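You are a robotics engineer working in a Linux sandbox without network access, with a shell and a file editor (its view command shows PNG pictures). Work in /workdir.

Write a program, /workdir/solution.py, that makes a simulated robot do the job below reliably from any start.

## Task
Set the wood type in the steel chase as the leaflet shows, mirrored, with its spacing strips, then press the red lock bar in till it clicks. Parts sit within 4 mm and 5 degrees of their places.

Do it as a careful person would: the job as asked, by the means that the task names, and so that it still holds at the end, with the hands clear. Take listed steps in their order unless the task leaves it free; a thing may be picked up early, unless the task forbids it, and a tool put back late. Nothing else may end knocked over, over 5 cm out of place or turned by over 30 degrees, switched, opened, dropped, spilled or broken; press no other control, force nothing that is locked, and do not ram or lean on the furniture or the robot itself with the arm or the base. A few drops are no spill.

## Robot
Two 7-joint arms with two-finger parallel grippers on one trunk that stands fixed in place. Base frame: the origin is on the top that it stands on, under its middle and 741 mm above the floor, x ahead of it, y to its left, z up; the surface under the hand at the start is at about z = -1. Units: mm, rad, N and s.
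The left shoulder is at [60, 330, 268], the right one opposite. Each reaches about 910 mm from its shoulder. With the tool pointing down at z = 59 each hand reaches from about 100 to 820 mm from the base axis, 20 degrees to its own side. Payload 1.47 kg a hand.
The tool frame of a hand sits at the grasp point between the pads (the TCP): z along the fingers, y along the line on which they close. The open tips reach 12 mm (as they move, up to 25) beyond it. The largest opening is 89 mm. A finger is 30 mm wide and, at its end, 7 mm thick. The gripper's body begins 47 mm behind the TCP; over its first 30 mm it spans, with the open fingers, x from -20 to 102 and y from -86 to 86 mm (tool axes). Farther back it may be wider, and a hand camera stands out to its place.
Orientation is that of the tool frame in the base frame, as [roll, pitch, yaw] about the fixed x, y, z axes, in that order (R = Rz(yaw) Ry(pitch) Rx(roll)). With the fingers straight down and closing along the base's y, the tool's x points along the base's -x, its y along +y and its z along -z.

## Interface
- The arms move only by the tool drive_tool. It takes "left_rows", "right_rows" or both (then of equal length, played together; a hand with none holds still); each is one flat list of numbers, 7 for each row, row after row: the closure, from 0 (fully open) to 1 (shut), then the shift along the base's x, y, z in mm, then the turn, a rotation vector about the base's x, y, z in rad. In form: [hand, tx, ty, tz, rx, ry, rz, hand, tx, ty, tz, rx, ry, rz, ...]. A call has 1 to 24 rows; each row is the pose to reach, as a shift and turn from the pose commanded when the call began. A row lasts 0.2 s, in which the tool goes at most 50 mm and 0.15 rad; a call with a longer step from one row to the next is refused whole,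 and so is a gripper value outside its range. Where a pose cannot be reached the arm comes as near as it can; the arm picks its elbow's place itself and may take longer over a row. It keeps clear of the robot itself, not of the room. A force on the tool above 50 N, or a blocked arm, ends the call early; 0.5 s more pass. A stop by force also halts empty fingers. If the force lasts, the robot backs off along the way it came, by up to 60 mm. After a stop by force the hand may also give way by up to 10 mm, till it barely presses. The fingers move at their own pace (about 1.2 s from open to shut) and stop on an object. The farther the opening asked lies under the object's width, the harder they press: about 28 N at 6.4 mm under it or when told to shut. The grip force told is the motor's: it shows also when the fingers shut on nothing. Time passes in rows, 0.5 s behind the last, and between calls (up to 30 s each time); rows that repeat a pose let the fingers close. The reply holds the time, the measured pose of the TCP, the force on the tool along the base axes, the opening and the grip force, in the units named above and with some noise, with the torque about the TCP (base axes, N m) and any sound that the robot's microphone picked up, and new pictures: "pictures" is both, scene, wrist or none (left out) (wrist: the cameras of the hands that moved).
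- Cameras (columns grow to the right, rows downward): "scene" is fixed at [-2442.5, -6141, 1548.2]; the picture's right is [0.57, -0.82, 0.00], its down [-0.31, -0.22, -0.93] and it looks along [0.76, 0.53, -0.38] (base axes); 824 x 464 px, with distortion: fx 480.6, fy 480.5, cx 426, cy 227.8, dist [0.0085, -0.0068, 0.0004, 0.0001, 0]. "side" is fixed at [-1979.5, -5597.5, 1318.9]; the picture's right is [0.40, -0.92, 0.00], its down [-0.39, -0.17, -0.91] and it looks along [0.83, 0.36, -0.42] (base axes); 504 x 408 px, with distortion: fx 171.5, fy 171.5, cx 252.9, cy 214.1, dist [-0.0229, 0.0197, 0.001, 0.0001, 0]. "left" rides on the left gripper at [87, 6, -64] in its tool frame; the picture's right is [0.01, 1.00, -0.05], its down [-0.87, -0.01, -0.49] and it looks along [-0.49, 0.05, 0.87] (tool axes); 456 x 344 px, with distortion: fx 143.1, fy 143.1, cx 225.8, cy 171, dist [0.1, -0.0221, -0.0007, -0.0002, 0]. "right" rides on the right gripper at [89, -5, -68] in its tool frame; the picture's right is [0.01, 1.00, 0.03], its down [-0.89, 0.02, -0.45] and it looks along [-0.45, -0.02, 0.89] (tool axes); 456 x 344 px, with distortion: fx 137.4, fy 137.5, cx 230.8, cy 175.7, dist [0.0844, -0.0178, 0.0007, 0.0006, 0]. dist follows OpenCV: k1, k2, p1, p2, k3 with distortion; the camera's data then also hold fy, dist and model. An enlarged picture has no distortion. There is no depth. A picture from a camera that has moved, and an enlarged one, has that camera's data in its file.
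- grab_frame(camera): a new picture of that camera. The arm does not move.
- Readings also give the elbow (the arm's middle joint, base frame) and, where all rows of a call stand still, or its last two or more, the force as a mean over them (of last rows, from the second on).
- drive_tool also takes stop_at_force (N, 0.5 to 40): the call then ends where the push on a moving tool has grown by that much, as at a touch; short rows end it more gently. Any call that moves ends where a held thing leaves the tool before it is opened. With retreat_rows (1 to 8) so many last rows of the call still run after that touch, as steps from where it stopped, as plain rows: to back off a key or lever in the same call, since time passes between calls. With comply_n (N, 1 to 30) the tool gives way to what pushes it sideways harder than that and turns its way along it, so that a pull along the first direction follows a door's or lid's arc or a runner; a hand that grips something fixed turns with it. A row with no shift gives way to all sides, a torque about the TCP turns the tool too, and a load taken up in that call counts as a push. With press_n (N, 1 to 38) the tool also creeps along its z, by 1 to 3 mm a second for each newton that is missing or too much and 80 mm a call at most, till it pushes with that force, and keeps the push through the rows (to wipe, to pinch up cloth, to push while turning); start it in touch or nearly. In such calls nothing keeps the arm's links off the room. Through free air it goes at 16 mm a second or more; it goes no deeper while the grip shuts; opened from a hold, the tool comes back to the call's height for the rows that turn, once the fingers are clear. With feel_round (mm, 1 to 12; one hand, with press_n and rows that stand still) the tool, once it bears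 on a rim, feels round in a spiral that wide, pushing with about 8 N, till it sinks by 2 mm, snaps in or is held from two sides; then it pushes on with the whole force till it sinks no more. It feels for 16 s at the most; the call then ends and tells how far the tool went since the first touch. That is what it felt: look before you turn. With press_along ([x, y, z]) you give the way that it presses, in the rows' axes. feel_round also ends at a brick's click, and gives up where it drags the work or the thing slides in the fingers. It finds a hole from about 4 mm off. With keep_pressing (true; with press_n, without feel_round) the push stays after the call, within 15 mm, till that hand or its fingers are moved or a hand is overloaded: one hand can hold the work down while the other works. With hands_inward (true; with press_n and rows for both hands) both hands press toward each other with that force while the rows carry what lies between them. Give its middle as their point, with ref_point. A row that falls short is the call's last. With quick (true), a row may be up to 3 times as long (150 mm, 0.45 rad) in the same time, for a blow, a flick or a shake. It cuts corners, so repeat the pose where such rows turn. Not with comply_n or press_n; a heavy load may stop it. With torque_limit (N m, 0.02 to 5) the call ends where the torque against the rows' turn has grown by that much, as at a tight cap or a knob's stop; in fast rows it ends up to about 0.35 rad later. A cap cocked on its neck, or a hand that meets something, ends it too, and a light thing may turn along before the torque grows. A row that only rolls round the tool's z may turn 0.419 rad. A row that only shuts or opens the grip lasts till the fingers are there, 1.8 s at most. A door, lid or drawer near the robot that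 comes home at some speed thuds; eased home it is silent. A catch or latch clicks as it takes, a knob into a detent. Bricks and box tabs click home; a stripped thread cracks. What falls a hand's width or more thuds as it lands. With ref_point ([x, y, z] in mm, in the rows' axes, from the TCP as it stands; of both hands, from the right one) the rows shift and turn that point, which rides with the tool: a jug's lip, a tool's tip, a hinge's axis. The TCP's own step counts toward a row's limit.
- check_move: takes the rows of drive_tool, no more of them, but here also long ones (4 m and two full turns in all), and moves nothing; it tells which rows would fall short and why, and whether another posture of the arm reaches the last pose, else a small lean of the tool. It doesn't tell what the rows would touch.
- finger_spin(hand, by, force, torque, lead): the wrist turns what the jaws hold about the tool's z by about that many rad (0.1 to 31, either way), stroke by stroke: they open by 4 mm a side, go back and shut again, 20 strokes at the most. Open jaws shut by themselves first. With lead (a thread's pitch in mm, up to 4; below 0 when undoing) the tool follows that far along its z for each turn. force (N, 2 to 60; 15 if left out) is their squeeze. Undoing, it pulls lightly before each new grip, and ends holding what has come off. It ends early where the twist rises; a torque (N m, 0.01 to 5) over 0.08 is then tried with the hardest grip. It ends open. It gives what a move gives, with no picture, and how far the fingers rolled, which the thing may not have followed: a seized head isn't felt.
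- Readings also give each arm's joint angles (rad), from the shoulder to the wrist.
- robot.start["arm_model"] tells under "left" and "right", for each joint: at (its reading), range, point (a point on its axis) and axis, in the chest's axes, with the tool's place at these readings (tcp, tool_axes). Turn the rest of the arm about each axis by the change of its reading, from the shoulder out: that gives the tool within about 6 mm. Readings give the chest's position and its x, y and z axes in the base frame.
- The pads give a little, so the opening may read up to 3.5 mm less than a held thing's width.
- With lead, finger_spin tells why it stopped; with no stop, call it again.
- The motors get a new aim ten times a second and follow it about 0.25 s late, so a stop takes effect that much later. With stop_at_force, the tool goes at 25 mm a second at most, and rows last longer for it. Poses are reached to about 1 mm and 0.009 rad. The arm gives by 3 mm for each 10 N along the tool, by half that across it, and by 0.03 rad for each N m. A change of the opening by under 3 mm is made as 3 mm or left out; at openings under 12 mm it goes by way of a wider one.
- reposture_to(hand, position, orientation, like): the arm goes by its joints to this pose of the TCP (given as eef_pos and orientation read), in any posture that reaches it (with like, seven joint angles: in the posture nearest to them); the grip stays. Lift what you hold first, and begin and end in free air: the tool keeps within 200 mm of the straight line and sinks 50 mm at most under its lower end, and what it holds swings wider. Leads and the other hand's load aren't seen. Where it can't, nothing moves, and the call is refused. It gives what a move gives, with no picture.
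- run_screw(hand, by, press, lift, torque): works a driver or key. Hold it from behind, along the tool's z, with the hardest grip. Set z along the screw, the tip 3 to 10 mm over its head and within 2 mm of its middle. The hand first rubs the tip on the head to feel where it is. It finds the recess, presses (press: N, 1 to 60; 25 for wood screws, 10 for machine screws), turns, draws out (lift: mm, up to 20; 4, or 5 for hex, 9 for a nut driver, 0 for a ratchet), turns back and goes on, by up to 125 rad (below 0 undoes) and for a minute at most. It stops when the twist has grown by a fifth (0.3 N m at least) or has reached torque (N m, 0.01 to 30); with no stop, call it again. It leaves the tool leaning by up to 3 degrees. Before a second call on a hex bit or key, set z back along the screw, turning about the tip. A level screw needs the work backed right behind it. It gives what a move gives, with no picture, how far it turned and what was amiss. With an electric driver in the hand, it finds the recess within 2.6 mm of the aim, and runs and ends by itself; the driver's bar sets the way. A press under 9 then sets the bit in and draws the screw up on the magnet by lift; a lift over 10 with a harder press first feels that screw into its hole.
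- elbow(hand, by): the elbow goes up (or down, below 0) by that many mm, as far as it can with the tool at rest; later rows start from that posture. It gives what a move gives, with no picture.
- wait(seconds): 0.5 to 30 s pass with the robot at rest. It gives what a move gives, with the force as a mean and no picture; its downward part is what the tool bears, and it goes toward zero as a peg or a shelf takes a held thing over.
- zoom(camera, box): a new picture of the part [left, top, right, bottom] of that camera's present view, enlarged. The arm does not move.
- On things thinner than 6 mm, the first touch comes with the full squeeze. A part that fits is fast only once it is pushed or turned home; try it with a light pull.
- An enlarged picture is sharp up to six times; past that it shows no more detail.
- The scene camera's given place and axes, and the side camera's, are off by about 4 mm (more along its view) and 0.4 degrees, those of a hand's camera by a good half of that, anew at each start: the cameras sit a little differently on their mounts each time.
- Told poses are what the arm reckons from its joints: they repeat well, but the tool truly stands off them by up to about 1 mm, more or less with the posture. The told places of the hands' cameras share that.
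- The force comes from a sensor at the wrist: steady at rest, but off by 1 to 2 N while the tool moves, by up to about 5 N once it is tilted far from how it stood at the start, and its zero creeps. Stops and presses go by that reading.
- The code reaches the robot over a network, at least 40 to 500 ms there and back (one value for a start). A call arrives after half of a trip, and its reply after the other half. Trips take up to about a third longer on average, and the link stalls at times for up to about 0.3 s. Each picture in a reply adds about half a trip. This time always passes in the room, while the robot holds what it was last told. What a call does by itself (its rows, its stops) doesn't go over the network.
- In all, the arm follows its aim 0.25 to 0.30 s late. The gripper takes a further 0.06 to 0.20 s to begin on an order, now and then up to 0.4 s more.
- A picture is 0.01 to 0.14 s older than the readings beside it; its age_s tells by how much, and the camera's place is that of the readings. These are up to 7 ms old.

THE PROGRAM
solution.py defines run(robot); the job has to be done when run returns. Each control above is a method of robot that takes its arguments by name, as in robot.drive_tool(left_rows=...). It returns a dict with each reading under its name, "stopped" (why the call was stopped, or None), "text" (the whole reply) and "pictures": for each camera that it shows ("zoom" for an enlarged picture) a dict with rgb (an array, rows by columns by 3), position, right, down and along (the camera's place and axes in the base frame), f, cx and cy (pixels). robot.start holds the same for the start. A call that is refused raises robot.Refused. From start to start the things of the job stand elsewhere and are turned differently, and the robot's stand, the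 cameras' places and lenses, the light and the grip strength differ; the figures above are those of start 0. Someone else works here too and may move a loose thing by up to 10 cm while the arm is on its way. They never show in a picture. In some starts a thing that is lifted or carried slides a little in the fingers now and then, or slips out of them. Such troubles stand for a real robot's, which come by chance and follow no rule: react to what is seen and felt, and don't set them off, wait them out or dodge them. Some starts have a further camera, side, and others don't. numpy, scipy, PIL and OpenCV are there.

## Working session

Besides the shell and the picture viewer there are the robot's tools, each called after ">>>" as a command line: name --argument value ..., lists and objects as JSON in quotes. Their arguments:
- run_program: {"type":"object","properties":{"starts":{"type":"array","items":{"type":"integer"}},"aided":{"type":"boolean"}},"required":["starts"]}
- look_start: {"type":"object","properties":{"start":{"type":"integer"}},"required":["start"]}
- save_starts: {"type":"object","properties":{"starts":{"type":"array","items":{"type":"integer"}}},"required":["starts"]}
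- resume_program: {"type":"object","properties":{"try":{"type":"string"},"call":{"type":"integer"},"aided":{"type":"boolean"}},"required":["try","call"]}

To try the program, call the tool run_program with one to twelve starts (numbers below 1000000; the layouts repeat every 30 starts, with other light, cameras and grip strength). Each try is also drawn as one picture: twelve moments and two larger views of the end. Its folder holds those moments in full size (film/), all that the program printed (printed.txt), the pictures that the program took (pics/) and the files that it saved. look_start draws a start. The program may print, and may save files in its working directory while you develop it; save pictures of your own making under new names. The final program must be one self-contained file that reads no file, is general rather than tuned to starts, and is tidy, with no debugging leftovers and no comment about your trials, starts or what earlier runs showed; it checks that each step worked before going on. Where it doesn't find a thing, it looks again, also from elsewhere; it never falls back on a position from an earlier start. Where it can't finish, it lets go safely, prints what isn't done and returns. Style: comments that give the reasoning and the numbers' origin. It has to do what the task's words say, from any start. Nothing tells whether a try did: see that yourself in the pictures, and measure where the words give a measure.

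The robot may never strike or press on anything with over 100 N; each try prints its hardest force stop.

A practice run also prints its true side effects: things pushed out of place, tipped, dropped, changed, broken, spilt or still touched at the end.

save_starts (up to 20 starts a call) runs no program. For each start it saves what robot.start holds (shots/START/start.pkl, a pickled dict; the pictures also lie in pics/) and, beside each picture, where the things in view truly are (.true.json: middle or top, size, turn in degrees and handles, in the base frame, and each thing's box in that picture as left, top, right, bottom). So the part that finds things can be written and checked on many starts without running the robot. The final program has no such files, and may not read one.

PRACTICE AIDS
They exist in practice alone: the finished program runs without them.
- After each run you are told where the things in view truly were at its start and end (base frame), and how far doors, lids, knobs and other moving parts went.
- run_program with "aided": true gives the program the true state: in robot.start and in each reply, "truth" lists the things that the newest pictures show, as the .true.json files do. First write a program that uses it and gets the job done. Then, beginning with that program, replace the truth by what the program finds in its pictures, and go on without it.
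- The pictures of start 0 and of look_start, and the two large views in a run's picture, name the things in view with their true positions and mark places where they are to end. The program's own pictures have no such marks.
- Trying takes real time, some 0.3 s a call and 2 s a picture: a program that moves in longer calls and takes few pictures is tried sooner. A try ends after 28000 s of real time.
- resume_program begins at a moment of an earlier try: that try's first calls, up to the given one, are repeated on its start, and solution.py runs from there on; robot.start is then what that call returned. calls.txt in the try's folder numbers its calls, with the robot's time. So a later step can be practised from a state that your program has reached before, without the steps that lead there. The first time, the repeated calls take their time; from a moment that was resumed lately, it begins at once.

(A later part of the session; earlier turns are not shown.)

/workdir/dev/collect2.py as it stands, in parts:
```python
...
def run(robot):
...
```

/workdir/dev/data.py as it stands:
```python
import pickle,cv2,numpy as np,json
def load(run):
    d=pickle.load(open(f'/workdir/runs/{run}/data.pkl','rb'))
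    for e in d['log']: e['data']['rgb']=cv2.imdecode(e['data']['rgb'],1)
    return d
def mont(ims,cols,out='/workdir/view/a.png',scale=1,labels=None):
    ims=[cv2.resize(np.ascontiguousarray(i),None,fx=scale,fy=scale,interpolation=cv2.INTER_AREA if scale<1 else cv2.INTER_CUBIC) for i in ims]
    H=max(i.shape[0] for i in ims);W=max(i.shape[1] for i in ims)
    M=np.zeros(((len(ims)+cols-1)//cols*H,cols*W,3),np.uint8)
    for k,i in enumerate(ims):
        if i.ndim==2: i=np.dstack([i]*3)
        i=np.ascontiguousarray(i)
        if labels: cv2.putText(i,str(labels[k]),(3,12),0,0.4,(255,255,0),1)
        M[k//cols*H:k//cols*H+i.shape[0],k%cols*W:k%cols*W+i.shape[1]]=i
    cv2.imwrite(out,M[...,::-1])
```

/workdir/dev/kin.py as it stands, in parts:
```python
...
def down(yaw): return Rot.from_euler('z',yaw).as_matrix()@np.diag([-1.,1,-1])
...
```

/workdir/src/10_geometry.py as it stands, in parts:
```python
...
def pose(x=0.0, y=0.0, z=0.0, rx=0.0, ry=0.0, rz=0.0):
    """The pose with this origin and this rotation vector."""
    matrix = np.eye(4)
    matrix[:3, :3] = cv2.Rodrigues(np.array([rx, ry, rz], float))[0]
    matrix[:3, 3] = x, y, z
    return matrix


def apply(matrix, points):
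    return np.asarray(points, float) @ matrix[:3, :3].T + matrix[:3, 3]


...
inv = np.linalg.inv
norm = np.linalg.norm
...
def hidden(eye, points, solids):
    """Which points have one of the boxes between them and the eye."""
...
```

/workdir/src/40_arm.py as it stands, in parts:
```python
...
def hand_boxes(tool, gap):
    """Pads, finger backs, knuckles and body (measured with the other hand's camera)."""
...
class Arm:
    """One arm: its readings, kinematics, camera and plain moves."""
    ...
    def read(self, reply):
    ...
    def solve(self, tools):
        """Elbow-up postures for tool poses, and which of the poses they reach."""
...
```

>>> run_program --starts '[1,7,15,20,22,12]' --aided true

```text
start 1: the program ran to its end; ended at 115 s after 72 calls; force stops 0; side effects: none; picture: runs/009_start1/film.png
truly, at the start (base frame, mm): steel chase middle [258.0, -138.0, 0.0], turned -16.0 degrees; green spacing strip middle [269.0, -488.0, -2.0], turned -114.0 degrees; brown spacing strip middle [347.0, 56.0, -2.0], turned -111.0 degrees; brown spacing strip middle [416.0, 63.0, -2.0], turned -107.0 degrees; wood letter c middle [333.0, -404.0, 3.0], turned 86.0 degrees; wood letter u middle [223.0, 247.0, 3.0], turned -82.0 degrees; wood letter r middle [210.0, 33.0, 3.0], turned 85.0 degrees; wood letter r middle [108.0, -29.0, 3.0], turned 90.0 degrees; wood letter y middle [180.0, 109.0, 3.0], turned -155.0 degrees; wood letter w middle [65.0, 156.0, 3.0], turned 143.0 degrees; wood letter e middle [325.0, 273.0, 3.0], turned 72.0 degrees; wood letter e middle [41.0, -242.0, 3.0], turned -116.0 degrees; wood letter k middle [413.0, 229.0, 3.0], turned -33.0 degrees; star block middle [130.0, -500.0, 3.0], turned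 56.0 degrees; lock bar middle [258.0, -627.0, 2.0], turned -80.0 degrees; leaflet middle [572.0, -157.0, 124.0], turned -104.0 degrees
truly, at the end (base frame, mm): steel chase middle [258.0, -138.0, 0.0], turned -16.0 degrees; green spacing strip middle [269.0, -488.0, -2.0], turned -114.0 degrees; brown spacing strip middle [347.0, 56.0, -2.0], turned -111.0 degrees; brown spacing strip middle [416.0, 63.0, -2.0], turned -107.0 degrees; wood letter c middle [333.0, -404.0, 3.0], turned 86.0 degrees; wood letter u middle [223.0, 247.0, 3.0], turned -82.0 degrees; wood letter r middle [210.0, 33.0, 3.0], turned 85.0 degrees; wood letter r middle [108.0, -29.0, 3.0], turned 90.0 degrees; wood letter y middle [180.0, 109.0, 3.0], turned -155.0 degrees; wood letter w middle [65.0, 156.0, 3.0], turned 143.0 degrees; wood letter e middle [325.0, 273.0, 3.0], turned 72.0 degrees; wood letter e middle [41.0, -242.0, 3.0], turned -116.0 degrees; wood letter k middle [413.0, 229.0, 3.0], turned -33.0 degrees; star block middle [130.0, -500.0, 3.0], turned 56.0 degrees; lock bar middle [258.0, -627.0, 2.0], turned -80.0 degrees

start 7: the program ran to its end; ended at 78 s after 72 calls; force stops 0; side effects: none; picture: runs/009_start7/film.png
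truly, at the start (base frame, mm): steel chase middle [308.0, 168.0, 6.0], turned -104.0 degrees; green spacing strip middle [282.0, 631.0, 4.0], turned -117.0 degrees; brown spacing strip middle [476.0, 356.0, 4.0], turned -117.0 degrees; brown spacing strip middle [507.0, -138.0, 4.0], turned -27.0 degrees; wood letter c middle [265.0, 412.0, 10.0], turned 129.0 degrees; wood letter u middle [497.0, 232.0, 10.0], turned 3.0 degrees; wood letter r middle [373.0, -266.0, 10.0], turned 164.0 degrees; wood letter y middle [226.0, 331.0, 10.0], turned 154.0 degrees; wood letter w middle [432.0, 548.0, 10.0], turned -83.0 degrees; wood letter e middle [472.0, 78.0, 10.0], turned 153.0 degrees; wood letter e middle [476.0, -31.0, 10.0], turned -19.0 degrees; star block middle [328.0, 320.0, 10.0], turned 175.0 degrees; lock bar middle [203.0, -316.0, 9.0], turned 130.0 degrees; leaflet middle [649.0, 92.0, 131.0], turned -100.0 degrees; wood letter a middle [255.0, -103.0, 10.0], turned -68.0 degrees; wood letter t middle [335.0, -210.0, 10.0], turned -42.0 degrees
truly, at the end (base frame, mm): steel chase middle [308.0, 168.0, 6.0], turned -104.0 degrees; green spacing strip middle [282.0, 631.0, 4.0], turned -117.0 degrees; brown spacing strip middle [476.0, 356.0, 4.0], turned -117.0 degrees; brown spacing strip middle [507.0, -138.0, 4.0], turned -27.0 degrees; wood letter c middle [265.0, 412.0, 10.0], turned 129.0 degrees; wood letter u middle [497.0, 232.0, 10.0], turned 3.0 degrees; wood letter r middle [373.0, -266.0, 10.0], turned 164.0 degrees; wood letter w middle [432.0, 548.0, 10.0], turned -83.0 degrees; wood letter e middle [472.0, 78.0, 10.0], turned 153.0 degrees; wood letter e middle [476.0, -31.0, 10.0], turned -19.0 degrees; star block middle [328.0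, 320.0, 10.0], turned 175.0 degrees; lock bar middle [203.0, -316.0, 9.0], turned 130.0 degrees

start 15: the program ran to its end; ended at 87 s after 72 calls; force stops 0; side effects: none; picture: runs/009_start15/film.png
truly, at the start (base frame, mm): steel chase middle [337.0, -155.0, 4.0], turned -47.0 degrees; green spacing strip middle [668.0, -380.0, 2.0], turned -148.0 degrees; brown spacing strip middle [-65.0, 141.0, 2.0], turned -10.0 degrees; brown spacing strip middle [149.0, 142.0, 2.0], turned -42.0 degrees; wood letter c middle [505.0, -111.0, 8.0], turned -17.0 degrees; wood letter u middle [117.0, -79.0, 8.0], turned -80.0 degrees; wood letter r middle [277.0, 85.0, 8.0], turned 74.0 degrees; wood letter r middle [168.0, -349.0, 8.0], turned -37.0 degrees; wood letter y middle [218.0, -272.0, 8.0], turned 52.0 degrees; wood letter w middle [36.0, -81.0, 8.0], turned -141.0 degrees; wood letter e middle [108.0, -196.0, 8.0], turned -6.0 degrees; wood letter e middle [117.0, 66.0, 8.0], turned -105.0 degrees; wood letter k middle [593.0, -390.0, 8.0], turned 125.0 degrees; star block middle [261.0, 4.0, 8.0], turned -152.0 degrees; lock bar middle [496.0, -516.0, 7.0], turned -107.0 degrees; leaflet middle [509.0, 124.0, 129.0], turned -47.0 degrees
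truly, at the end (base frame, mm): steel chase middle [337.0, -155.0, 4.0], turned -47.0 degrees; green spacing strip middle [668.0, -380.0, 2.0], turned -148.0 degrees; brown spacing strip middle [-65.0, 141.0, 2.0], turned -10.0 degrees; brown spacing strip middle [149.0, 142.0, 2.0], turned -42.0 degrees; wood letter c middle [505.0, -111.0, 8.0], turned -17.0 degrees; wood letter u middle [117.0, -79.0, 8.0], turned -80.0 degrees; wood letter r middle [277.0, 85.0, 8.0], turned 74.0 degrees; wood letter r middle [168.0, -349.0, 8.0], turned -37.0 degrees; wood letter y middle [218.0, -272.0, 8.0], turned 52.0 degrees; wood letter w middle [36.0, -81.0, 8.0], turned -141.0 degrees; wood letter e middle [108.0, -196.0, 8.0], turned -6.0 degrees; wood letter e middle [117.0, 66.0, 8.0], turned -105.0 degrees; wood letter k middle [593.0, -390.0, 8.0], turned 125.0 degrees; star block middle [261.0, 4.0, 8.0], turned -152.0 degrees; lock bar middle [496.0, -516.0, 7.0], turned -107.0 degrees

start 20: the program ran to its end; ended at 101 s after 72 calls; force stops 0; side effects: none; picture: runs/009_start20/film.png
truly, at the start (base frame, mm): steel chase middle [262.0, 230.0, 6.0], turned 19.0 degrees; green spacing strip middle [-17.0, 544.0, 4.0], turned 35.0 degrees; brown spacing strip middle [243.0, 749.0, 4.0], turned -128.0 degrees; brown spacing strip middle [437.0, 20.0, 4.0], turned 131.0 degrees; wood letter c middle [98.0, 423.0, 9.0], turned 102.0 degrees; wood letter u middle [280.0, 395.0, 9.0], turned 66.0 degrees; wood letter r middle [137.0, 567.0, 9.0], turned -112.0 degrees; wood letter r middle [86.0, 79.0, 9.0], turned -172.0 degrees; wood letter y middle [180.0, 2.0, 9.0], turned -159.0 degrees; wood letter w middle [307.0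, 77.0, 9.0], turned -69.0 degrees; wood letter e middle [286.0, 509.0, 9.0], turned 90.0 degrees; wood letter e middle [231.0, -105.0, 9.0], turned 115.0 degrees; wood letter k middle [403.0, 555.0, 9.0], turned -117.0 degrees; star block middle [223.0, 493.0, 9.0], turned 101.0 degrees; lock bar middle [412.0, -171.0, 8.0], turned -69.0 degrees; wood letter t middle [343.0, -7.0, 9.0], turned -68.0 degrees
truly, at the end (base frame, mm): steel chase middle [262.0, 230.0, 6.0], turned 19.0 degrees; green spacing strip middle [-17.0, 544.0, 4.0], turned 35.0 degrees; brown spacing strip middle [243.0, 749.0, 4.0], turned -128.0 degrees; brown spacing strip middle [437.0, 20.0, 4.0], turned 131.0 degrees; wood letter c middle [98.0, 423.0, 9.0], turned 102.0 degrees; wood letter u middle [280.0, 395.0, 9.0], turned 66.0 degrees; wood letter r middle [137.0, 567.0, 9.0], turned -112.0 degrees; wood letter r middle [86.0, 79.0, 9.0], turned -172.0 degrees; wood letter y middle [180.0, 2.0, 9.0], turned -159.0 degrees; wood letter w middle [307.0, 77.0, 9.0], turned -69.0 degrees; wood letter e middle [286.0, 509.0, 9.0], turned 90.0 degrees; wood letter e middle [231.0, -105.0, 9.0], turned 115.0 degrees; wood letter k middle [403.0, 555.0, 9.0], turned -117.0 degrees; star block middle [223.0, 493.0, 9.0], turned 101.0 degrees; lock bar middle [412.0, -171.0, 8.0], turned -69.0 degrees

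start 22: the program ran to its end; ended at 102 s after 71 calls; force stops 0; side effects: none; picture: runs/009_start22/film.png
truly, at the start (base frame, mm): steel chase middle [231.0, -188.0, 8.0], turned -83.0 degrees; green spacing strip middle [313.0, -399.0, 6.0], turned -156.0 degrees; brown spacing strip middle [326.0, 47.0, 6.0], turned 92.0 degrees; brown spacing strip middle [235.0, 267.0, 6.0], turned 109.0 degrees; wood letter c middle [114.0, -488.0, 11.0], turned -94.0 degrees; wood letter u middle [62.0, -561.0, 11.0], turned 73.0 degrees; wood letter r middle [41.0, -90.0, 11.0], turned -72.0 degrees; wood letter r middle [-73.0, 65.0, 11.0], turned -169.0 degrees; wood letter y middle [71.0, -194.0, 11.0], turned -29.0 degrees; wood letter w middle [108.0, 125.0, 11.0], turned 42.0 degrees; wood letter e middle [220.0, 112.0, 11.0], turned -145.0 degrees; wood letter e middle [138.0, 20.0, 11.0], turned -129.0 degrees; wood letter k middle [83.0, -412.0, 11.0], turned 111.0 degrees; star block middle [201.0, -38.0, 11.0], turned 162.0 degrees; lock bar middle [361.0, -679.0, 10.0], turned 36.0 degrees; leaflet middle [501.0, -146.0, 132.0], turned -83.0 degrees
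truly, at the end (base frame, mm): steel chase middle [231.0, -188.0, 8.0], turned -83.0 degrees; green spacing strip middle [313.0, -399.0, 6.0], turned -156.0 degrees; brown spacing strip middle [326.0, 47.0, 6.0], turned 92.0 degrees; brown spacing strip middle [235.0, 267.0, 6.0], turned 109.0 degrees; wood letter c middle [114.0, -488.0, 11.0], turned -94.0 degrees; wood letter u middle [62.0, -561.0, 11.0], turned 73.0 degrees; wood letter r middle [41.0, -90.0, 11.0], turned -72.0 degrees; wood letter r middle [-73.0, 65.0, 11.0], turned -169.0 degrees; wood letter y middle [71.0, -194.0, 11.0], turned -29.0 degrees; wood letter w middle [108.0, 125.0, 11.0], turned 42.0 degrees; wood letter e middle [220.0, 112.0, 11.0], turned -145.0 degrees; wood letter e middle [138.0, 20.0, 11.0], turned -129.0 degrees; wood letter k middle [83.0, -412.0, 11.0], turned 111.0 degrees; star block middle [201.0, -38.0, 11.0], turned 162.0 degrees; lock bar middle [361.0, -679.0, 10.0], turned 36.0 degrees

start 12: the program ran to its end; ended at 91 s after 72 calls; force stops 0; side effects: none; picture: runs/009_start12/film.png
truly, at the start (base frame, mm): steel chase middle [274.0, -132.0, 7.0], turned -70.0 degrees; green spacing strip middle [305.0, 372.0, 5.0], turned -162.0 degrees; brown spacing strip middle [375.0, 175.0, 5.0], turned -151.0 degrees; brown spacing strip middle [478.0, -344.0, 5.0], turned 128.0 degrees; wood letter r middle [344.0, 414.0, 11.0], turned 32.0 degrees; wood letter y middle [422.0, 67.0, 11.0], turned 20.0 degrees; wood letter e middle [310.0, 62.0, 11.0], turned -17.0 degrees; wood letter e middle [492.0, -462.0, 11.0], turned 42.0 degrees; wood letter k middle [434.0, -76.0, 11.0], turned -97.0 degrees; lock bar middle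 [407.0, -480.0, 10.0], turned -91.0 degrees; wood letter t middle [381.0, -346.0, 11.0], turned -85.0 degrees; leaflet middle [622.0, 5.0, 132.0], turned -87.0 degrees; wood letter a middle [295.0, -354.0, 11.0], turned -33.0 degrees; proof pad middle [664.0, -538.0, 5.0], turned -29.0 degrees; red poster ink tin middle [636.0, 290.0, 29.0], turned -134.0 degrees
truly, at the end (base frame, mm): steel chase middle [274.0, -132.0, 7.0], turned -70.0 degrees; green spacing strip middle [305.0, 372.0, 5.0], turned -162.0 degrees; brown spacing strip middle [375.0, 175.0, 5.0], turned -151.0 degrees; brown spacing strip middle [478.0, -344.0, 5.0], turned 128.0 degrees; wood letter c middle [212.0, -549.0, 11.0], turned 170.0 degrees; wood letter r middle [344.0, 414.0, 11.0], turned 32.0 degrees; wood letter y middle [422.0, 67.0, 11.0], turned 20.0 degrees; wood letter w middle [188.0, -403.0, 11.0], turned -173.0 degrees; wood letter e middle [310.0, 62.0, 11.0], turned -17.0 degrees; wood letter e middle [492.0, -462.0, 11.0], turned 42.0 degrees; wood letter k middle [434.0, -76.0, 11.0], turned -97.0 degrees; lock bar middle [407.0, -480.0, 10.0], turned -91.0 degrees
```

```bash
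cd /workdir && cat > src/30_vision.py <<'E'

# --------------------------------------------------------------------------------------
# Pictures, and fitting a thing's outlines to them
# --------------------------------------------------------------------------------------

def camera_pose(data):
    matrix = pose(*data["position"])
    axes = np.array([data["right"], data["down"], data["along"]]).T
    matrix[:3, :3] = Rotation.from_matrix(axes).as_matrix()
    return matrix


class Picture:
    """Enlarged tiles taken from one place, joined and white-balanced."""

    def __init__(self, tiles, arm):
        self.arm = arm
        self.told = camera_pose(tiles[-1])
        self.hand = hand_boxes(self.told @ inv(arm.mount), arm.gap)
        self.f = max(tile["f"] for tile in tiles)
        centres = [np.array([tile["cx"], tile["cy"]]) * self.f / tile["f"] for tile in tiles]
        self.centre = np.max(centres, 0)
        size = np.max([np.array(tile["rgb"].shape[1::-1]) * self.f / tile["f"] - centre
                       for tile, centre in zip(tiles, centres)], 0) + self.centre
        size = tuple(np.round(size).astype(int).tolist())
        self.rgb = np.full((size[1], size[0], 3), np.nan, np.float32)
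        for tile, centre in zip(tiles, centres):
            warp = np.c_[np.eye(2) * self.f / tile["f"], self.centre - centre]
            rgb = cv2.warpAffine(tile["rgb"].astype(np.float32), warp, size, borderValue=(np.nan,) * 3)
            new, old = np.isfinite(rgb[..., 0]), np.isfinite(self.rgb[..., 0])
            if (new & old).sum() > 100:  # each tile has an exposure of its own
                rgb *= (self.rgb[new & old].mean(0) + 1) / (rgb[new & old].mean(0) + 1)
            self.rgb[new] = rgb[new]
        # Table, chase, paper and robot are all grey, and they fill most of any picture.
        pixels = self.rgb[::4, ::4].reshape(-1, 3) + 1
        grey = pixels[(pixels.max(1) < 1.45 * pixels.min(1)) & (pixels.min(1) > 30) & (pixels.max(1) < 250)]
        if len(grey) > 100:
            self.rgb /= np.median(grey / grey.mean(1, keepdims=True), 0)

    @property
    def camera(self):
        return self.told @ self.arm.mount_error

    def project(self, points):
        """Pixels of points, and the pixels that a millimetre takes there."""
        seen = apply(inv(self.camera), points)
        scale = self.f / np.maximum(seen[..., 2], 1.0)
        return seen[..., :2] * scale[..., None] + self.centre, scale

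    def sample(self, pixels):
        """Colours at a grid of pixels; not a number outside the picture."""
        pixels = np.clip(pixels, -9, 9000).astype(np.float32)
        return cv2.remap(self.rgb, pixels, None, cv2.INTER_LINEAR, borderValue=(np.nan,) * 3)

    def colours(self, points):
        return self.sample(self.project(points)[0])


class Edges:
    """Where a picture shows the outlines of a thing that lies near a guessed pose."""

    def __init__(self, picture, outline, where, reach, blockers=()):
        self.picture = picture
        eye = picture.camera[:3, 3]
        # The outline of something raised runs along its foot where its wall faces the
        # camera, and along its top elsewhere.
        facing = ((apply(inv(where), eye) - outline.foot) * outline.outward).sum(1) > 0
        points = np.where(facing[:, None], outline.foot, outline.top)
        pixels, scale = picture.project(apply(where, points))
        along = picture.project(apply(where, points + 0.3 * outline.along))[0] - pixels
        along /= norm(along, axis=1, keepdims=True) + 1e-9
        across = along[:, ::-1] * [1, -1]
        outward = picture.project(apply(where, points + 0.3 * outline.outward))[0] - pixels
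        across *= np.sign((outward * across).sum(1, keepdims=True))

        spacing = np.maximum(reach * scale, 2.5) / 8
        line = pixels[:, None] + (np.arange(-12, 13) * spacing[:, None])[..., None] * across[:, None]
        width = (np.maximum(0.5 * scale, 0.7)[:, None] * along)[:, None]
        rgb = np.mean([picture.sample(line + k * width) for k in (-1, -0.5, 0, 0.5, 1)], 0)
        seen = np.isfinite(rgb).all((1, 2)) & ~hidden(eye, apply(where, points), [*blockers, *picture.hand])
        rgb = np.nan_to_num(rgb)
        profile = (rgb * outline.tint[:, None]).sum(2) / (rgb.mean((1, 2))[:, None] + 15)
        fall = cv2.filter2D(profile, -1, np.array([[0.5, 0.5, 0, -0.5, -0.5]]))[:, 2:-2]
        fall = np.where(outline.either_way[:, None], np.abs(fall), fall)
        steps, rows = np.arange(-10, 11), np.arange(len(points))[:, None]
        peak = 2 + np.argmax((fall * (1 - (steps / 12) ** 2))[:, 2:-2], 1)[:, None]
        near = peak + np.arange(-2, 3)
        weight = np.maximum(fall[rows, near] - 0.5 * fall[rows, peak], 1e-9)
        offset = (weight * steps[near]).sum(1) / weight.sum(1) * spacing
        # Samples closer than the blur see only a part of an edge's contrast.
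        strong = fall[rows, peak][:, 0] > 0.07 * np.minimum(spacing, 1)

        found = seen & strong
        self.count = seen.sum()
        self.groups, self.group_counts = outline.group[found], np.bincount(outline.group[seen], minlength=8)
        self.points, self.scale, self.across = points[found], scale[found], across[found]
        self.marks = (pixels + offset[:, None] * across)[found]

    def misses(self, where):
        """How far, in mm, the outline at this pose runs from the edges that were found."""
        pixels = self.picture.project(apply(where, self.points))[0]
        return ((pixels - self.marks) * self.across).sum(1) / self.scale

    def hits(self, where):
        return np.abs(self.misses(where)) < np.maximum(0.6, 0.9 / self.scale)


def adjust(pictures, outline, poses_for, spread, reaches, blockers=()):
    """Fit unknowns, each expected within its spread of zero, so that the outline at the
    poses poses_for(unknowns) lies on the edges of the pictures. The search for edges
    narrows through reaches (mm); stray edges are weighted down."""
    spread = np.array(spread, float)
    x = np.zeros(len(spread))
    for reach in reaches:
        edges = [Edges(picture, outline, where, reach, blockers)
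                 for picture, where in zip(pictures, poses_for(x * spread))]

        def misses(y):
            return np.concatenate([e.misses(where) for e, where in zip(edges, poses_for(y * spread))])

        base = misses(x)
        slopes = np.array([(misses(x + 0.01 * unit) - base) / 0.01 for unit in np.eye(len(x))]).T
        step = np.zeros(len(x))
        for width in (1, 0.5, 0.3, 0.2):
            weight = 4 / (1 + ((base + slopes @ step) / (width * reach)) ** 2)
            normal = slopes.T * weight
            step = np.linalg.solve(normal @ slopes + np.eye(len(x)), -normal @ base - x)
        x += step
    return x * spread, edges


FLAT = (5, 5, 0, 0, 0, 0.1)  # spreads of shift and turn for a thing that lies on a known level


class Fit:
    """The pose of a thing from pictures. score is the share of its visible outline that
    lies on an edge, weakest the same for the worst of its features, and seen the share
    of its outline that is in view."""

    def __init__(self, pictures, outline, guess, spread=FLAT, reaches=(5, 3, 1.5), blockers=()):
        self.change, edges = adjust(pictures, outline, lambda x: [guess @ pose(*x)] * len(pictures),
                                    spread, reaches, blockers)
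        self.where = guess @ pose(*self.change)
        hits = sum(np.bincount(e.groups[e.hits(self.where)], minlength=8) for e in edges)
        counts = sum(e.group_counts for e in edges)
        self.hits, self.counts = hits, counts
        self.score = hits.sum() / max(counts.sum(), 20)
        self.weakest = (hits / np.maximum(counts, 1))[counts >= 5].min(initial=self.score)
        self.seen = counts.sum() / len(pictures) / len(outline.top)

E
cat > src/20_things.py <<'E'

# --------------------------------------------------------------------------------------
# The things. Sizes and outlines were measured in enlarged pictures. A thing's frame has
# its origin in the middle of its foot, with x to the right and y up as the leaflet's
# view "from above" shows it.
# --------------------------------------------------------------------------------------

# Weights of red, green and blue that are high inside an outline. The coloured ones add
# up to zero, so that shadows on the grey table make no edges.
WOOD, NAVY, GREEN, RED = (1, 0, -1), (-1, 0, 1), (-1, 1, 0), (1, -1, 0)
DARK, GREY = (-1 / 3,) * 3, (1 / 3,) * 3


def rectangle(x0, y0, x1, y1):
    return np.array([(x0, y0), (x1, y0), (x1, y1), (x0, y1)], float)


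class Outline:
    """Points round the raised or painted shapes of a thing. A shape is (corners with its
    inside on their left, height of its foot, height of its top, tint, feature number)."""

    def __init__(self, *shapes):
        rows = []
        for corners, foot, top, tint, group in shapes:
            sides = zip(corners, np.roll(corners, -1, 0), np.broadcast_to(group, len(corners)))
            for a, b, number in sides:
                length = norm(b - a)
                count = max(1, round(min(length / 2, 8 + length / 8)))
                dx, dy = (b - a) / length
                for share in (np.arange(count) + 1) / (count + 1):
                    x, y = a + (b - a) * share
                    rows.append([x, y, foot, x, y, top, dx, dy, 0, dy, -dx, 0, *tint, tint == GREY, number])
        rows = np.array(rows)
        self.foot, self.top, self.along, self.outward, self.tint = np.split(rows[:, :15], 5, 1)
        self.either_way, self.group = rows[:, 15] > 0, rows[:, 16].astype(int)

E
cat > dev/base.py <<'E'
import sys,glob,types
sys.path.insert(0,'/workdir/dev')
from data import *
for f in sorted(glob.glob('/workdir/src/*.py')): exec(compile(open(f).read(),f,'exec'))
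np.set_printoptions(suppress=True,precision=2,linewidth=200)
def arms_for(run):
    s=int(run.split('start')[1]); st=pickle.load(open(f'/workdir/shots/{s}/start.pkl','rb'))
    r=types.SimpleNamespace(start=st)
    return {n:Arm(r,n) for n in('left','right')}
def tpose(t): return pose(t['centre'][0],t['centre'][1],t['foot_top_z'][0],rz=np.radians(t['yaw']))
def draw(pic,outline,where,scale=1,im=None,blockers=(),reach=1.5):
    if im is None: im=cv2.resize(np.clip(np.nan_to_num(pic.rgb)*1.3,0,255).astype(np.uint8),None,fx=scale,fy=scale,interpolation=cv2.INTER_CUBIC)
    e=Edges(pic,outline,where,reach,blockers)
    eye=apply(inv(where),pic.camera[:3,3]);fc=((eye-outline.foot)*outline.outward).sum(1)>0
    for p in pic.project(apply(where,np.where(fc[:,None],outline.foot,outline.top)))[0]:
        if np.abs(p).max()<5000: cv2.circle(im,tuple(np.round((p+.5)*scale-.5).astype(int).tolist()),1,(255,0,255),-1)
    for p,h in zip(e.marks,e.hits(where)): cv2.circle(im,tuple(np.round((p+.5)*scale-.5).astype(int).tolist()),1,(0,255,0) if h else (255,255,0),-1)
    return im
E
cat > dev/trace.py <<'E'
from base import *
ims=[];lab=[];maps={}
for run in('008_start9','008_start18'):
    d=load(run);A=arms_for(run)
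    for e in d['log']:
        if e['tag'][:3]!='top': continue
        t=json.loads(e['tag'][4:])
        if t['size'][2]!=23: continue
        pic=Picture([e['data']],A[e['arm']]);w=t['size'][0]/2;star='star' in t['name']
        o=Outline((rectangle(-w,-21,w,21),0,21,GREY if star else WOOD,[0,1,2,3]))
        f=Fit([pic],o,tpose(t),(5,5,3,0,0,.1),(6,4,2,1,.7))
        print(t['name'],f.change,round(f.score,2),f.hits)
        s=10;X,Y=np.meshgrid((np.arange(480)-239.5)/s,(239.5-np.arange(480))/s)
        rgb=pic.colours(apply(f.where,np.stack([X,Y,0*X+23],-1)))
        maps.setdefault(t['name'],[]).append(rgb)
        ims.append(np.clip(np.nan_to_num(rgb)*1.4,0,255).astype(np.uint8));lab.append(t['name'])
mont(ims,8,scale=.42,labels=lab)
pickle.dump(maps,open('/tmp/maps.pkl','wb'))
E
cd dev && python3 trace.py
```

```text
wood letter u [ 1.68  1.97  1.53  0.    0.   -0.  ] 1.0 [12 13 10 12  0  0  0  0]
wood letter r [-1.68 -1.58  1.13  0.    0.   -0.  ] 1.0 [12 13 12 13  0  0  0  0]
wood letter y [-2.23 -0.67  1.92  0.    0.    0.  ] 1.0 [ 8 13 12 13  0  0  0  0]
wood letter w [ 2.56 -1.25  1.4   0.    0.    0.01] 1.0 [14  9 11 13  0  0  0  0]
wood letter e [-3.05  0.7   1.68  0.    0.   -0.  ] 1.0 [ 9 13 11 12  0  0  0  0]
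wood letter e [ 0.48 -2.78  1.95  0.    0.   -0.  ] 1.0 [11 13 11 13  0  0  0  0]
wood letter k [-0.27 -2.91  1.33  0.    0.   -0.  ] 1.0 [12 12 12 13  0  0  0  0]
star block [ 2.31  0.12 -2.11  0.    0.    0.01] 1.0 [12 13 12 13  0  0  0  0]
wood letter t [-0.71  1.95 -1.3   0.    0.   -0.  ] 1.0 [11 13 11 13  0  0  0  0]
wood letter a [-0.81  1.77 -2.56  0.    0.    0.01] 1.0 [13 13 13 13  0  0  0  0]
wood letter r [-2.39 -2.37 -1.73  0.    0.    0.  ] 1.0 [12 13 12 13  0  0  0  0]
wood letter c [ 1.23 -0.31  1.16  0.    0.    0.  ] 1.0 [12 13 12 13  0  0  0  0]
wood letter u [-1.36  0.97  1.1   0.    0.    0.01] 1.0 [12 13 12 13  0  0  0  0]
wood letter r [ 1.12 -0.43  1.37  0.    0.    0.  ] 1.0 [12 13 12 13  0  0  0  0]
wood letter y [ 0.17 -1.44  0.91  0.    0.    0.  ] 1.0 [12 13 12 13  0  0  0  0]
wood letter w [-1.01 -0.15  0.95  0.    0.    0.01] 1.0 [14 13 14 13  0  0  0  0]
wood letter r [-2.01 -1.62 -0.29  0.    0.   -0.01] 1.0 [12 13 12 13  0  0  0  0]
wood letter k [-1.28  3.22  0.7   0.    0.    0.  ] 1.0 [12 13 12 13  0  0  0  0]
star block [ 1.76 -2.41  0.43  0.    0.    0.  ] 1.0 [12 13 12 13  0  0  0  0]
wood letter t [-2.38  2.33 -0.21  0.    0.   -0.  ] 1.0 [11 13 11 13  0  0  0  0]
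wood letter a [-2.63  0.97 -0.08  0.    0.    0.  ] 1.0 [13 13 13 13  0  0  0  0]
```

View /workdir/view/a.png

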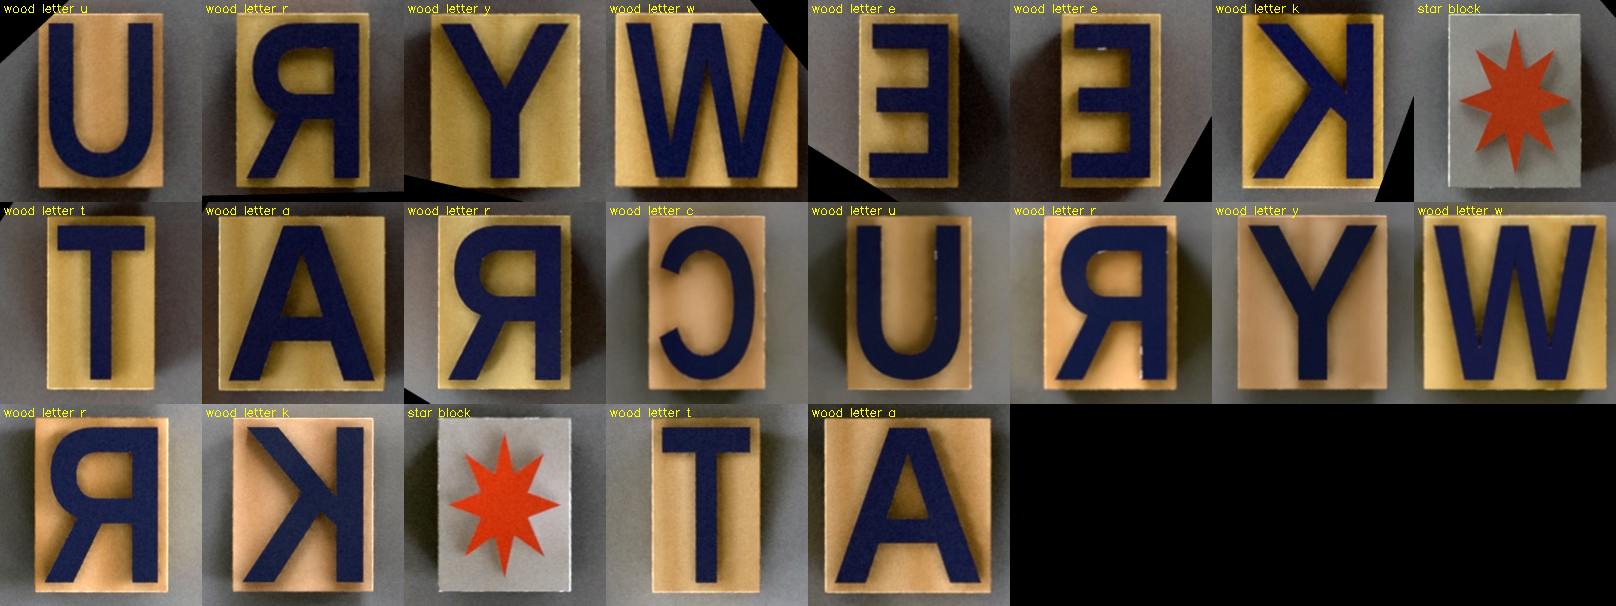

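```bash
cd /workdir && ls -la . src dev runs && cat src/10_geometry.py src/20_things.py
```

```text
.:
total 56
drwxr-xr-x  9 agent agent  4096 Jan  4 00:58 .
drwxr-xr-x 22 root  root   4096 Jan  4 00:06 ..
drwxr-xr-x  2 agent agent  4096 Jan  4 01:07 dev
drwxr-xr-x  2 agent agent  4096 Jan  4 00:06 pics
drwxr-xr-x 15 agent agent  4096 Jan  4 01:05 runs
drwxr-xr-x 32 agent agent  4096 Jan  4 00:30 shots
-rw-r--r--  1 agent agent 16248 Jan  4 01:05 solution.py
drwxr-xr-x  2 agent agent  4096 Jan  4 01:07 src
drwxr-xr-x  3 agent agent  4096 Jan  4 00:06 start0
drwxr-xr-x  2 agent agent  4096 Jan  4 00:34 view

dev:
total 60
drwxr-xr-x 2 agent agent 4096 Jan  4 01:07 .
drwxr-xr-x 9 agent agent 4096 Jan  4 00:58 ..
-rw-r--r-- 1 agent agent 1245 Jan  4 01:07 base.py
-rw-r--r-- 1 agent agent 3652 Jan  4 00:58 collect.py
-rw-r--r-- 1 agent agent 2285 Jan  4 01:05 collect2.py
-rw-r--r-- 1 agent agent  823 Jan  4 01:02 data.py
-rw-r--r-- 1 agent agent  922 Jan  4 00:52 k0.py
-rw-r--r-- 1 agent agent 3874 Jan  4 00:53 kin.py
-rw-r--r-- 1 agent agent 2138 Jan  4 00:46 lib0.py
-rw-r--r-- 1 agent agent 1020 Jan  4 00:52 m1.py
-rw-r--r-- 1 agent agent 1060 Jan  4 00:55 m2.py
-rw-r--r-- 1 agent agent  732 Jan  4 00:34 mont.py
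-rw-r--r-- 1 agent agent 1370 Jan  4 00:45 plot.py
-rw-r--r-- 1 agent agent  446 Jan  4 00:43 stitch.py
-rw-r--r-- 1 agent agent  908 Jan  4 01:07 trace.py

runs:
total 60
drwxr-xr-x 15 agent agent 4096 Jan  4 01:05 .
drwxr-xr-x  9 agent agent 4096 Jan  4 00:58 ..
drwxr-xr-x  3 agent agent 4096 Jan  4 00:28 002_start1
drwxr-xr-x  4 agent agent 4096 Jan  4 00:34 004_start0
drwxr-xr-x  4 agent agent 4096 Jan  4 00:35 005_start0
drwxr-xr-x  4 agent agent 4096 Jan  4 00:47 006_start3
drwxr-xr-x  4 agent agent 4096 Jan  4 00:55 007_start19
drwxr-xr-x  4 agent agent 4096 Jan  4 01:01 008_start18
drwxr-xr-x  4 agent agent 4096 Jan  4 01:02 008_start9
drwxr-xr-x  4 agent agent 4096 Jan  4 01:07 009_start1
drwxr-xr-x  4 agent agent 4096 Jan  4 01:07 009_start12
drwxr-xr-x  4 agent agent 4096 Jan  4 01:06 009_start15
drwxr-xr-x  4 agent agent 4096 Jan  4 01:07 009_start20
drwxr-xr-x  4 agent agent 4096 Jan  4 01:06 009_start22
drwxr-xr-x  4 agent agent 4096 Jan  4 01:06 009_start7

src:
total 36
drwxr-xr-x 2 agent agent  4096 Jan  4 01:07 .
drwxr-xr-x 9 agent agent  4096 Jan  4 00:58 ..
-rw-r--r-- 1 agent agent  2435 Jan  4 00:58 10_geometry.py
-rw-r--r-- 1 agent agent  1770 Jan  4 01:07 20_things.py
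-rw-r--r-- 1 agent agent  7786 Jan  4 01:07 30_vision.py
-rw-r--r-- 1 agent agent 11528 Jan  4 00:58 40_arm.py
import itertools

import cv2
import numpy as np
from scipy.optimize import least_squares
from scipy.spatial.transform import Rotation


class Trouble(Exception):
    """A step did not work; the caller looks again and tries anew."""


# --------------------------------------------------------------------------------------
# Poses are 4 x 4 matrices; lengths are in mm, angles in rad.
# --------------------------------------------------------------------------------------

def pose(x=0.0, y=0.0, z=0.0, rx=0.0, ry=0.0, rz=0.0):
    """The pose with this origin and this rotation vector."""
    matrix = np.eye(4)
    matrix[:3, :3] = cv2.Rodrigues(np.array([rx, ry, rz], float))[0]
    matrix[:3, 3] = x, y, z
    return matrix


def apply(matrix, points):
    return np.asarray(points, float) @ matrix[:3, :3].T + matrix[:3, 3]


def rotvec(matrix):
    return Rotation.from_matrix(matrix[..., :3, :3]).as_rotvec()


def yaw_of(matrix):
    return np.arctan2(matrix[1, 0], matrix[0, 0])


def lean_of(matrix):
    """The angle between a pose's z axis and the vertical, up or down."""
    return np.arccos(min(1.0, abs(matrix[2, 2])))


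def apart(a, b):
    """The level distance between two poses."""
    return np.hypot(*(a[:2, 3] - b[:2, 3]))


def wrap(angle):
    return (angle + np.pi) % (2 * np.pi) - np.pi


inv = np.linalg.inv
norm = np.linalg.norm
DOWN = pose(rx=np.pi)  # the tool with its fingers down and its camera toward +x


def box(frame, low, high):
    """A solid between two corners given in frame, as (pose of its middle, half sizes)."""
    low, high = np.array(low, float), np.array(high, float)
    return frame @ pose(*(low + high) / 2), np.abs(high - low) / 2


def box_distance(points, solid):
    """The distance of points from a box; below zero inside it."""
    over = np.abs(apply(inv(solid[0]), points)) - solid[1]
    return norm(np.maximum(over, 0), axis=-1) + np.minimum(over.max(-1), 0)


def hidden(eye, points, solids):
    """Which points have one of the boxes between them and the eye."""
    result = np.zeros(len(points), bool)
    for frame, half in solids:
        start = apply(inv(frame), eye)
        ray = apply(inv(frame), points) - start + 1e-9
        a, b = (-half - start) / ray, (half - start) / ray
        enter, leave = np.minimum(a, b).max(1), np.maximum(a, b).min(1)
        result |= (enter < leave) & (leave > 0) & (enter < 1 - 1.0 / norm(ray, axis=1))
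    return result


# --------------------------------------------------------------------------------------
# The things. Sizes and outlines were measured in enlarged pictures. A thing's frame has
# its origin in the middle of its foot, with x to the right and y up as the leaflet's
# view "from above" shows it.
# --------------------------------------------------------------------------------------

# Weights of red, green and blue that are high inside an outline. The coloured ones add
# up to zero, so that shadows on the grey table make no edges.
WOOD, NAVY, GREEN, RED = (1, 0, -1), (-1, 0, 1), (-1, 1, 0), (1, -1, 0)
DARK, GREY = (-1 / 3,) * 3, (1 / 3,) * 3


def rectangle(x0, y0, x1, y1):
    return np.array([(x0, y0), (x1, y0), (x1, y1), (x0, y1)], float)


class Outline:
    """Points round the raised or painted shapes of a thing. A shape is (corners with its
    inside on their left, height of its foot, height of its top, tint, feature number)."""

    def __init__(self, *shapes):
        rows = []
        for corners, foot, top, tint, group in shapes:
            sides = zip(corners, np.roll(corners, -1, 0), np.broadcast_to(group, len(corners)))
            for a, b, number in sides:
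                length = norm(b - a)
                count = max(1, round(min(length / 2, 8 + length / 8)))
                dx, dy = (b - a) / length
                for share in (np.arange(count) + 1) / (count + 1):
                    x, y = a + (b - a) * share
                    rows.append([x, y, foot, x, y, top, dx, dy, 0, dy, -dx, 0, *tint, tint == GREY, number])
        rows = np.array(rows)
        self.foot, self.top, self.along, self.outward, self.tint = np.split(rows[:, :15], 5, 1)
        self.either_way, self.group = rows[:, 15] > 0, rows[:, 16].astype(int)
```

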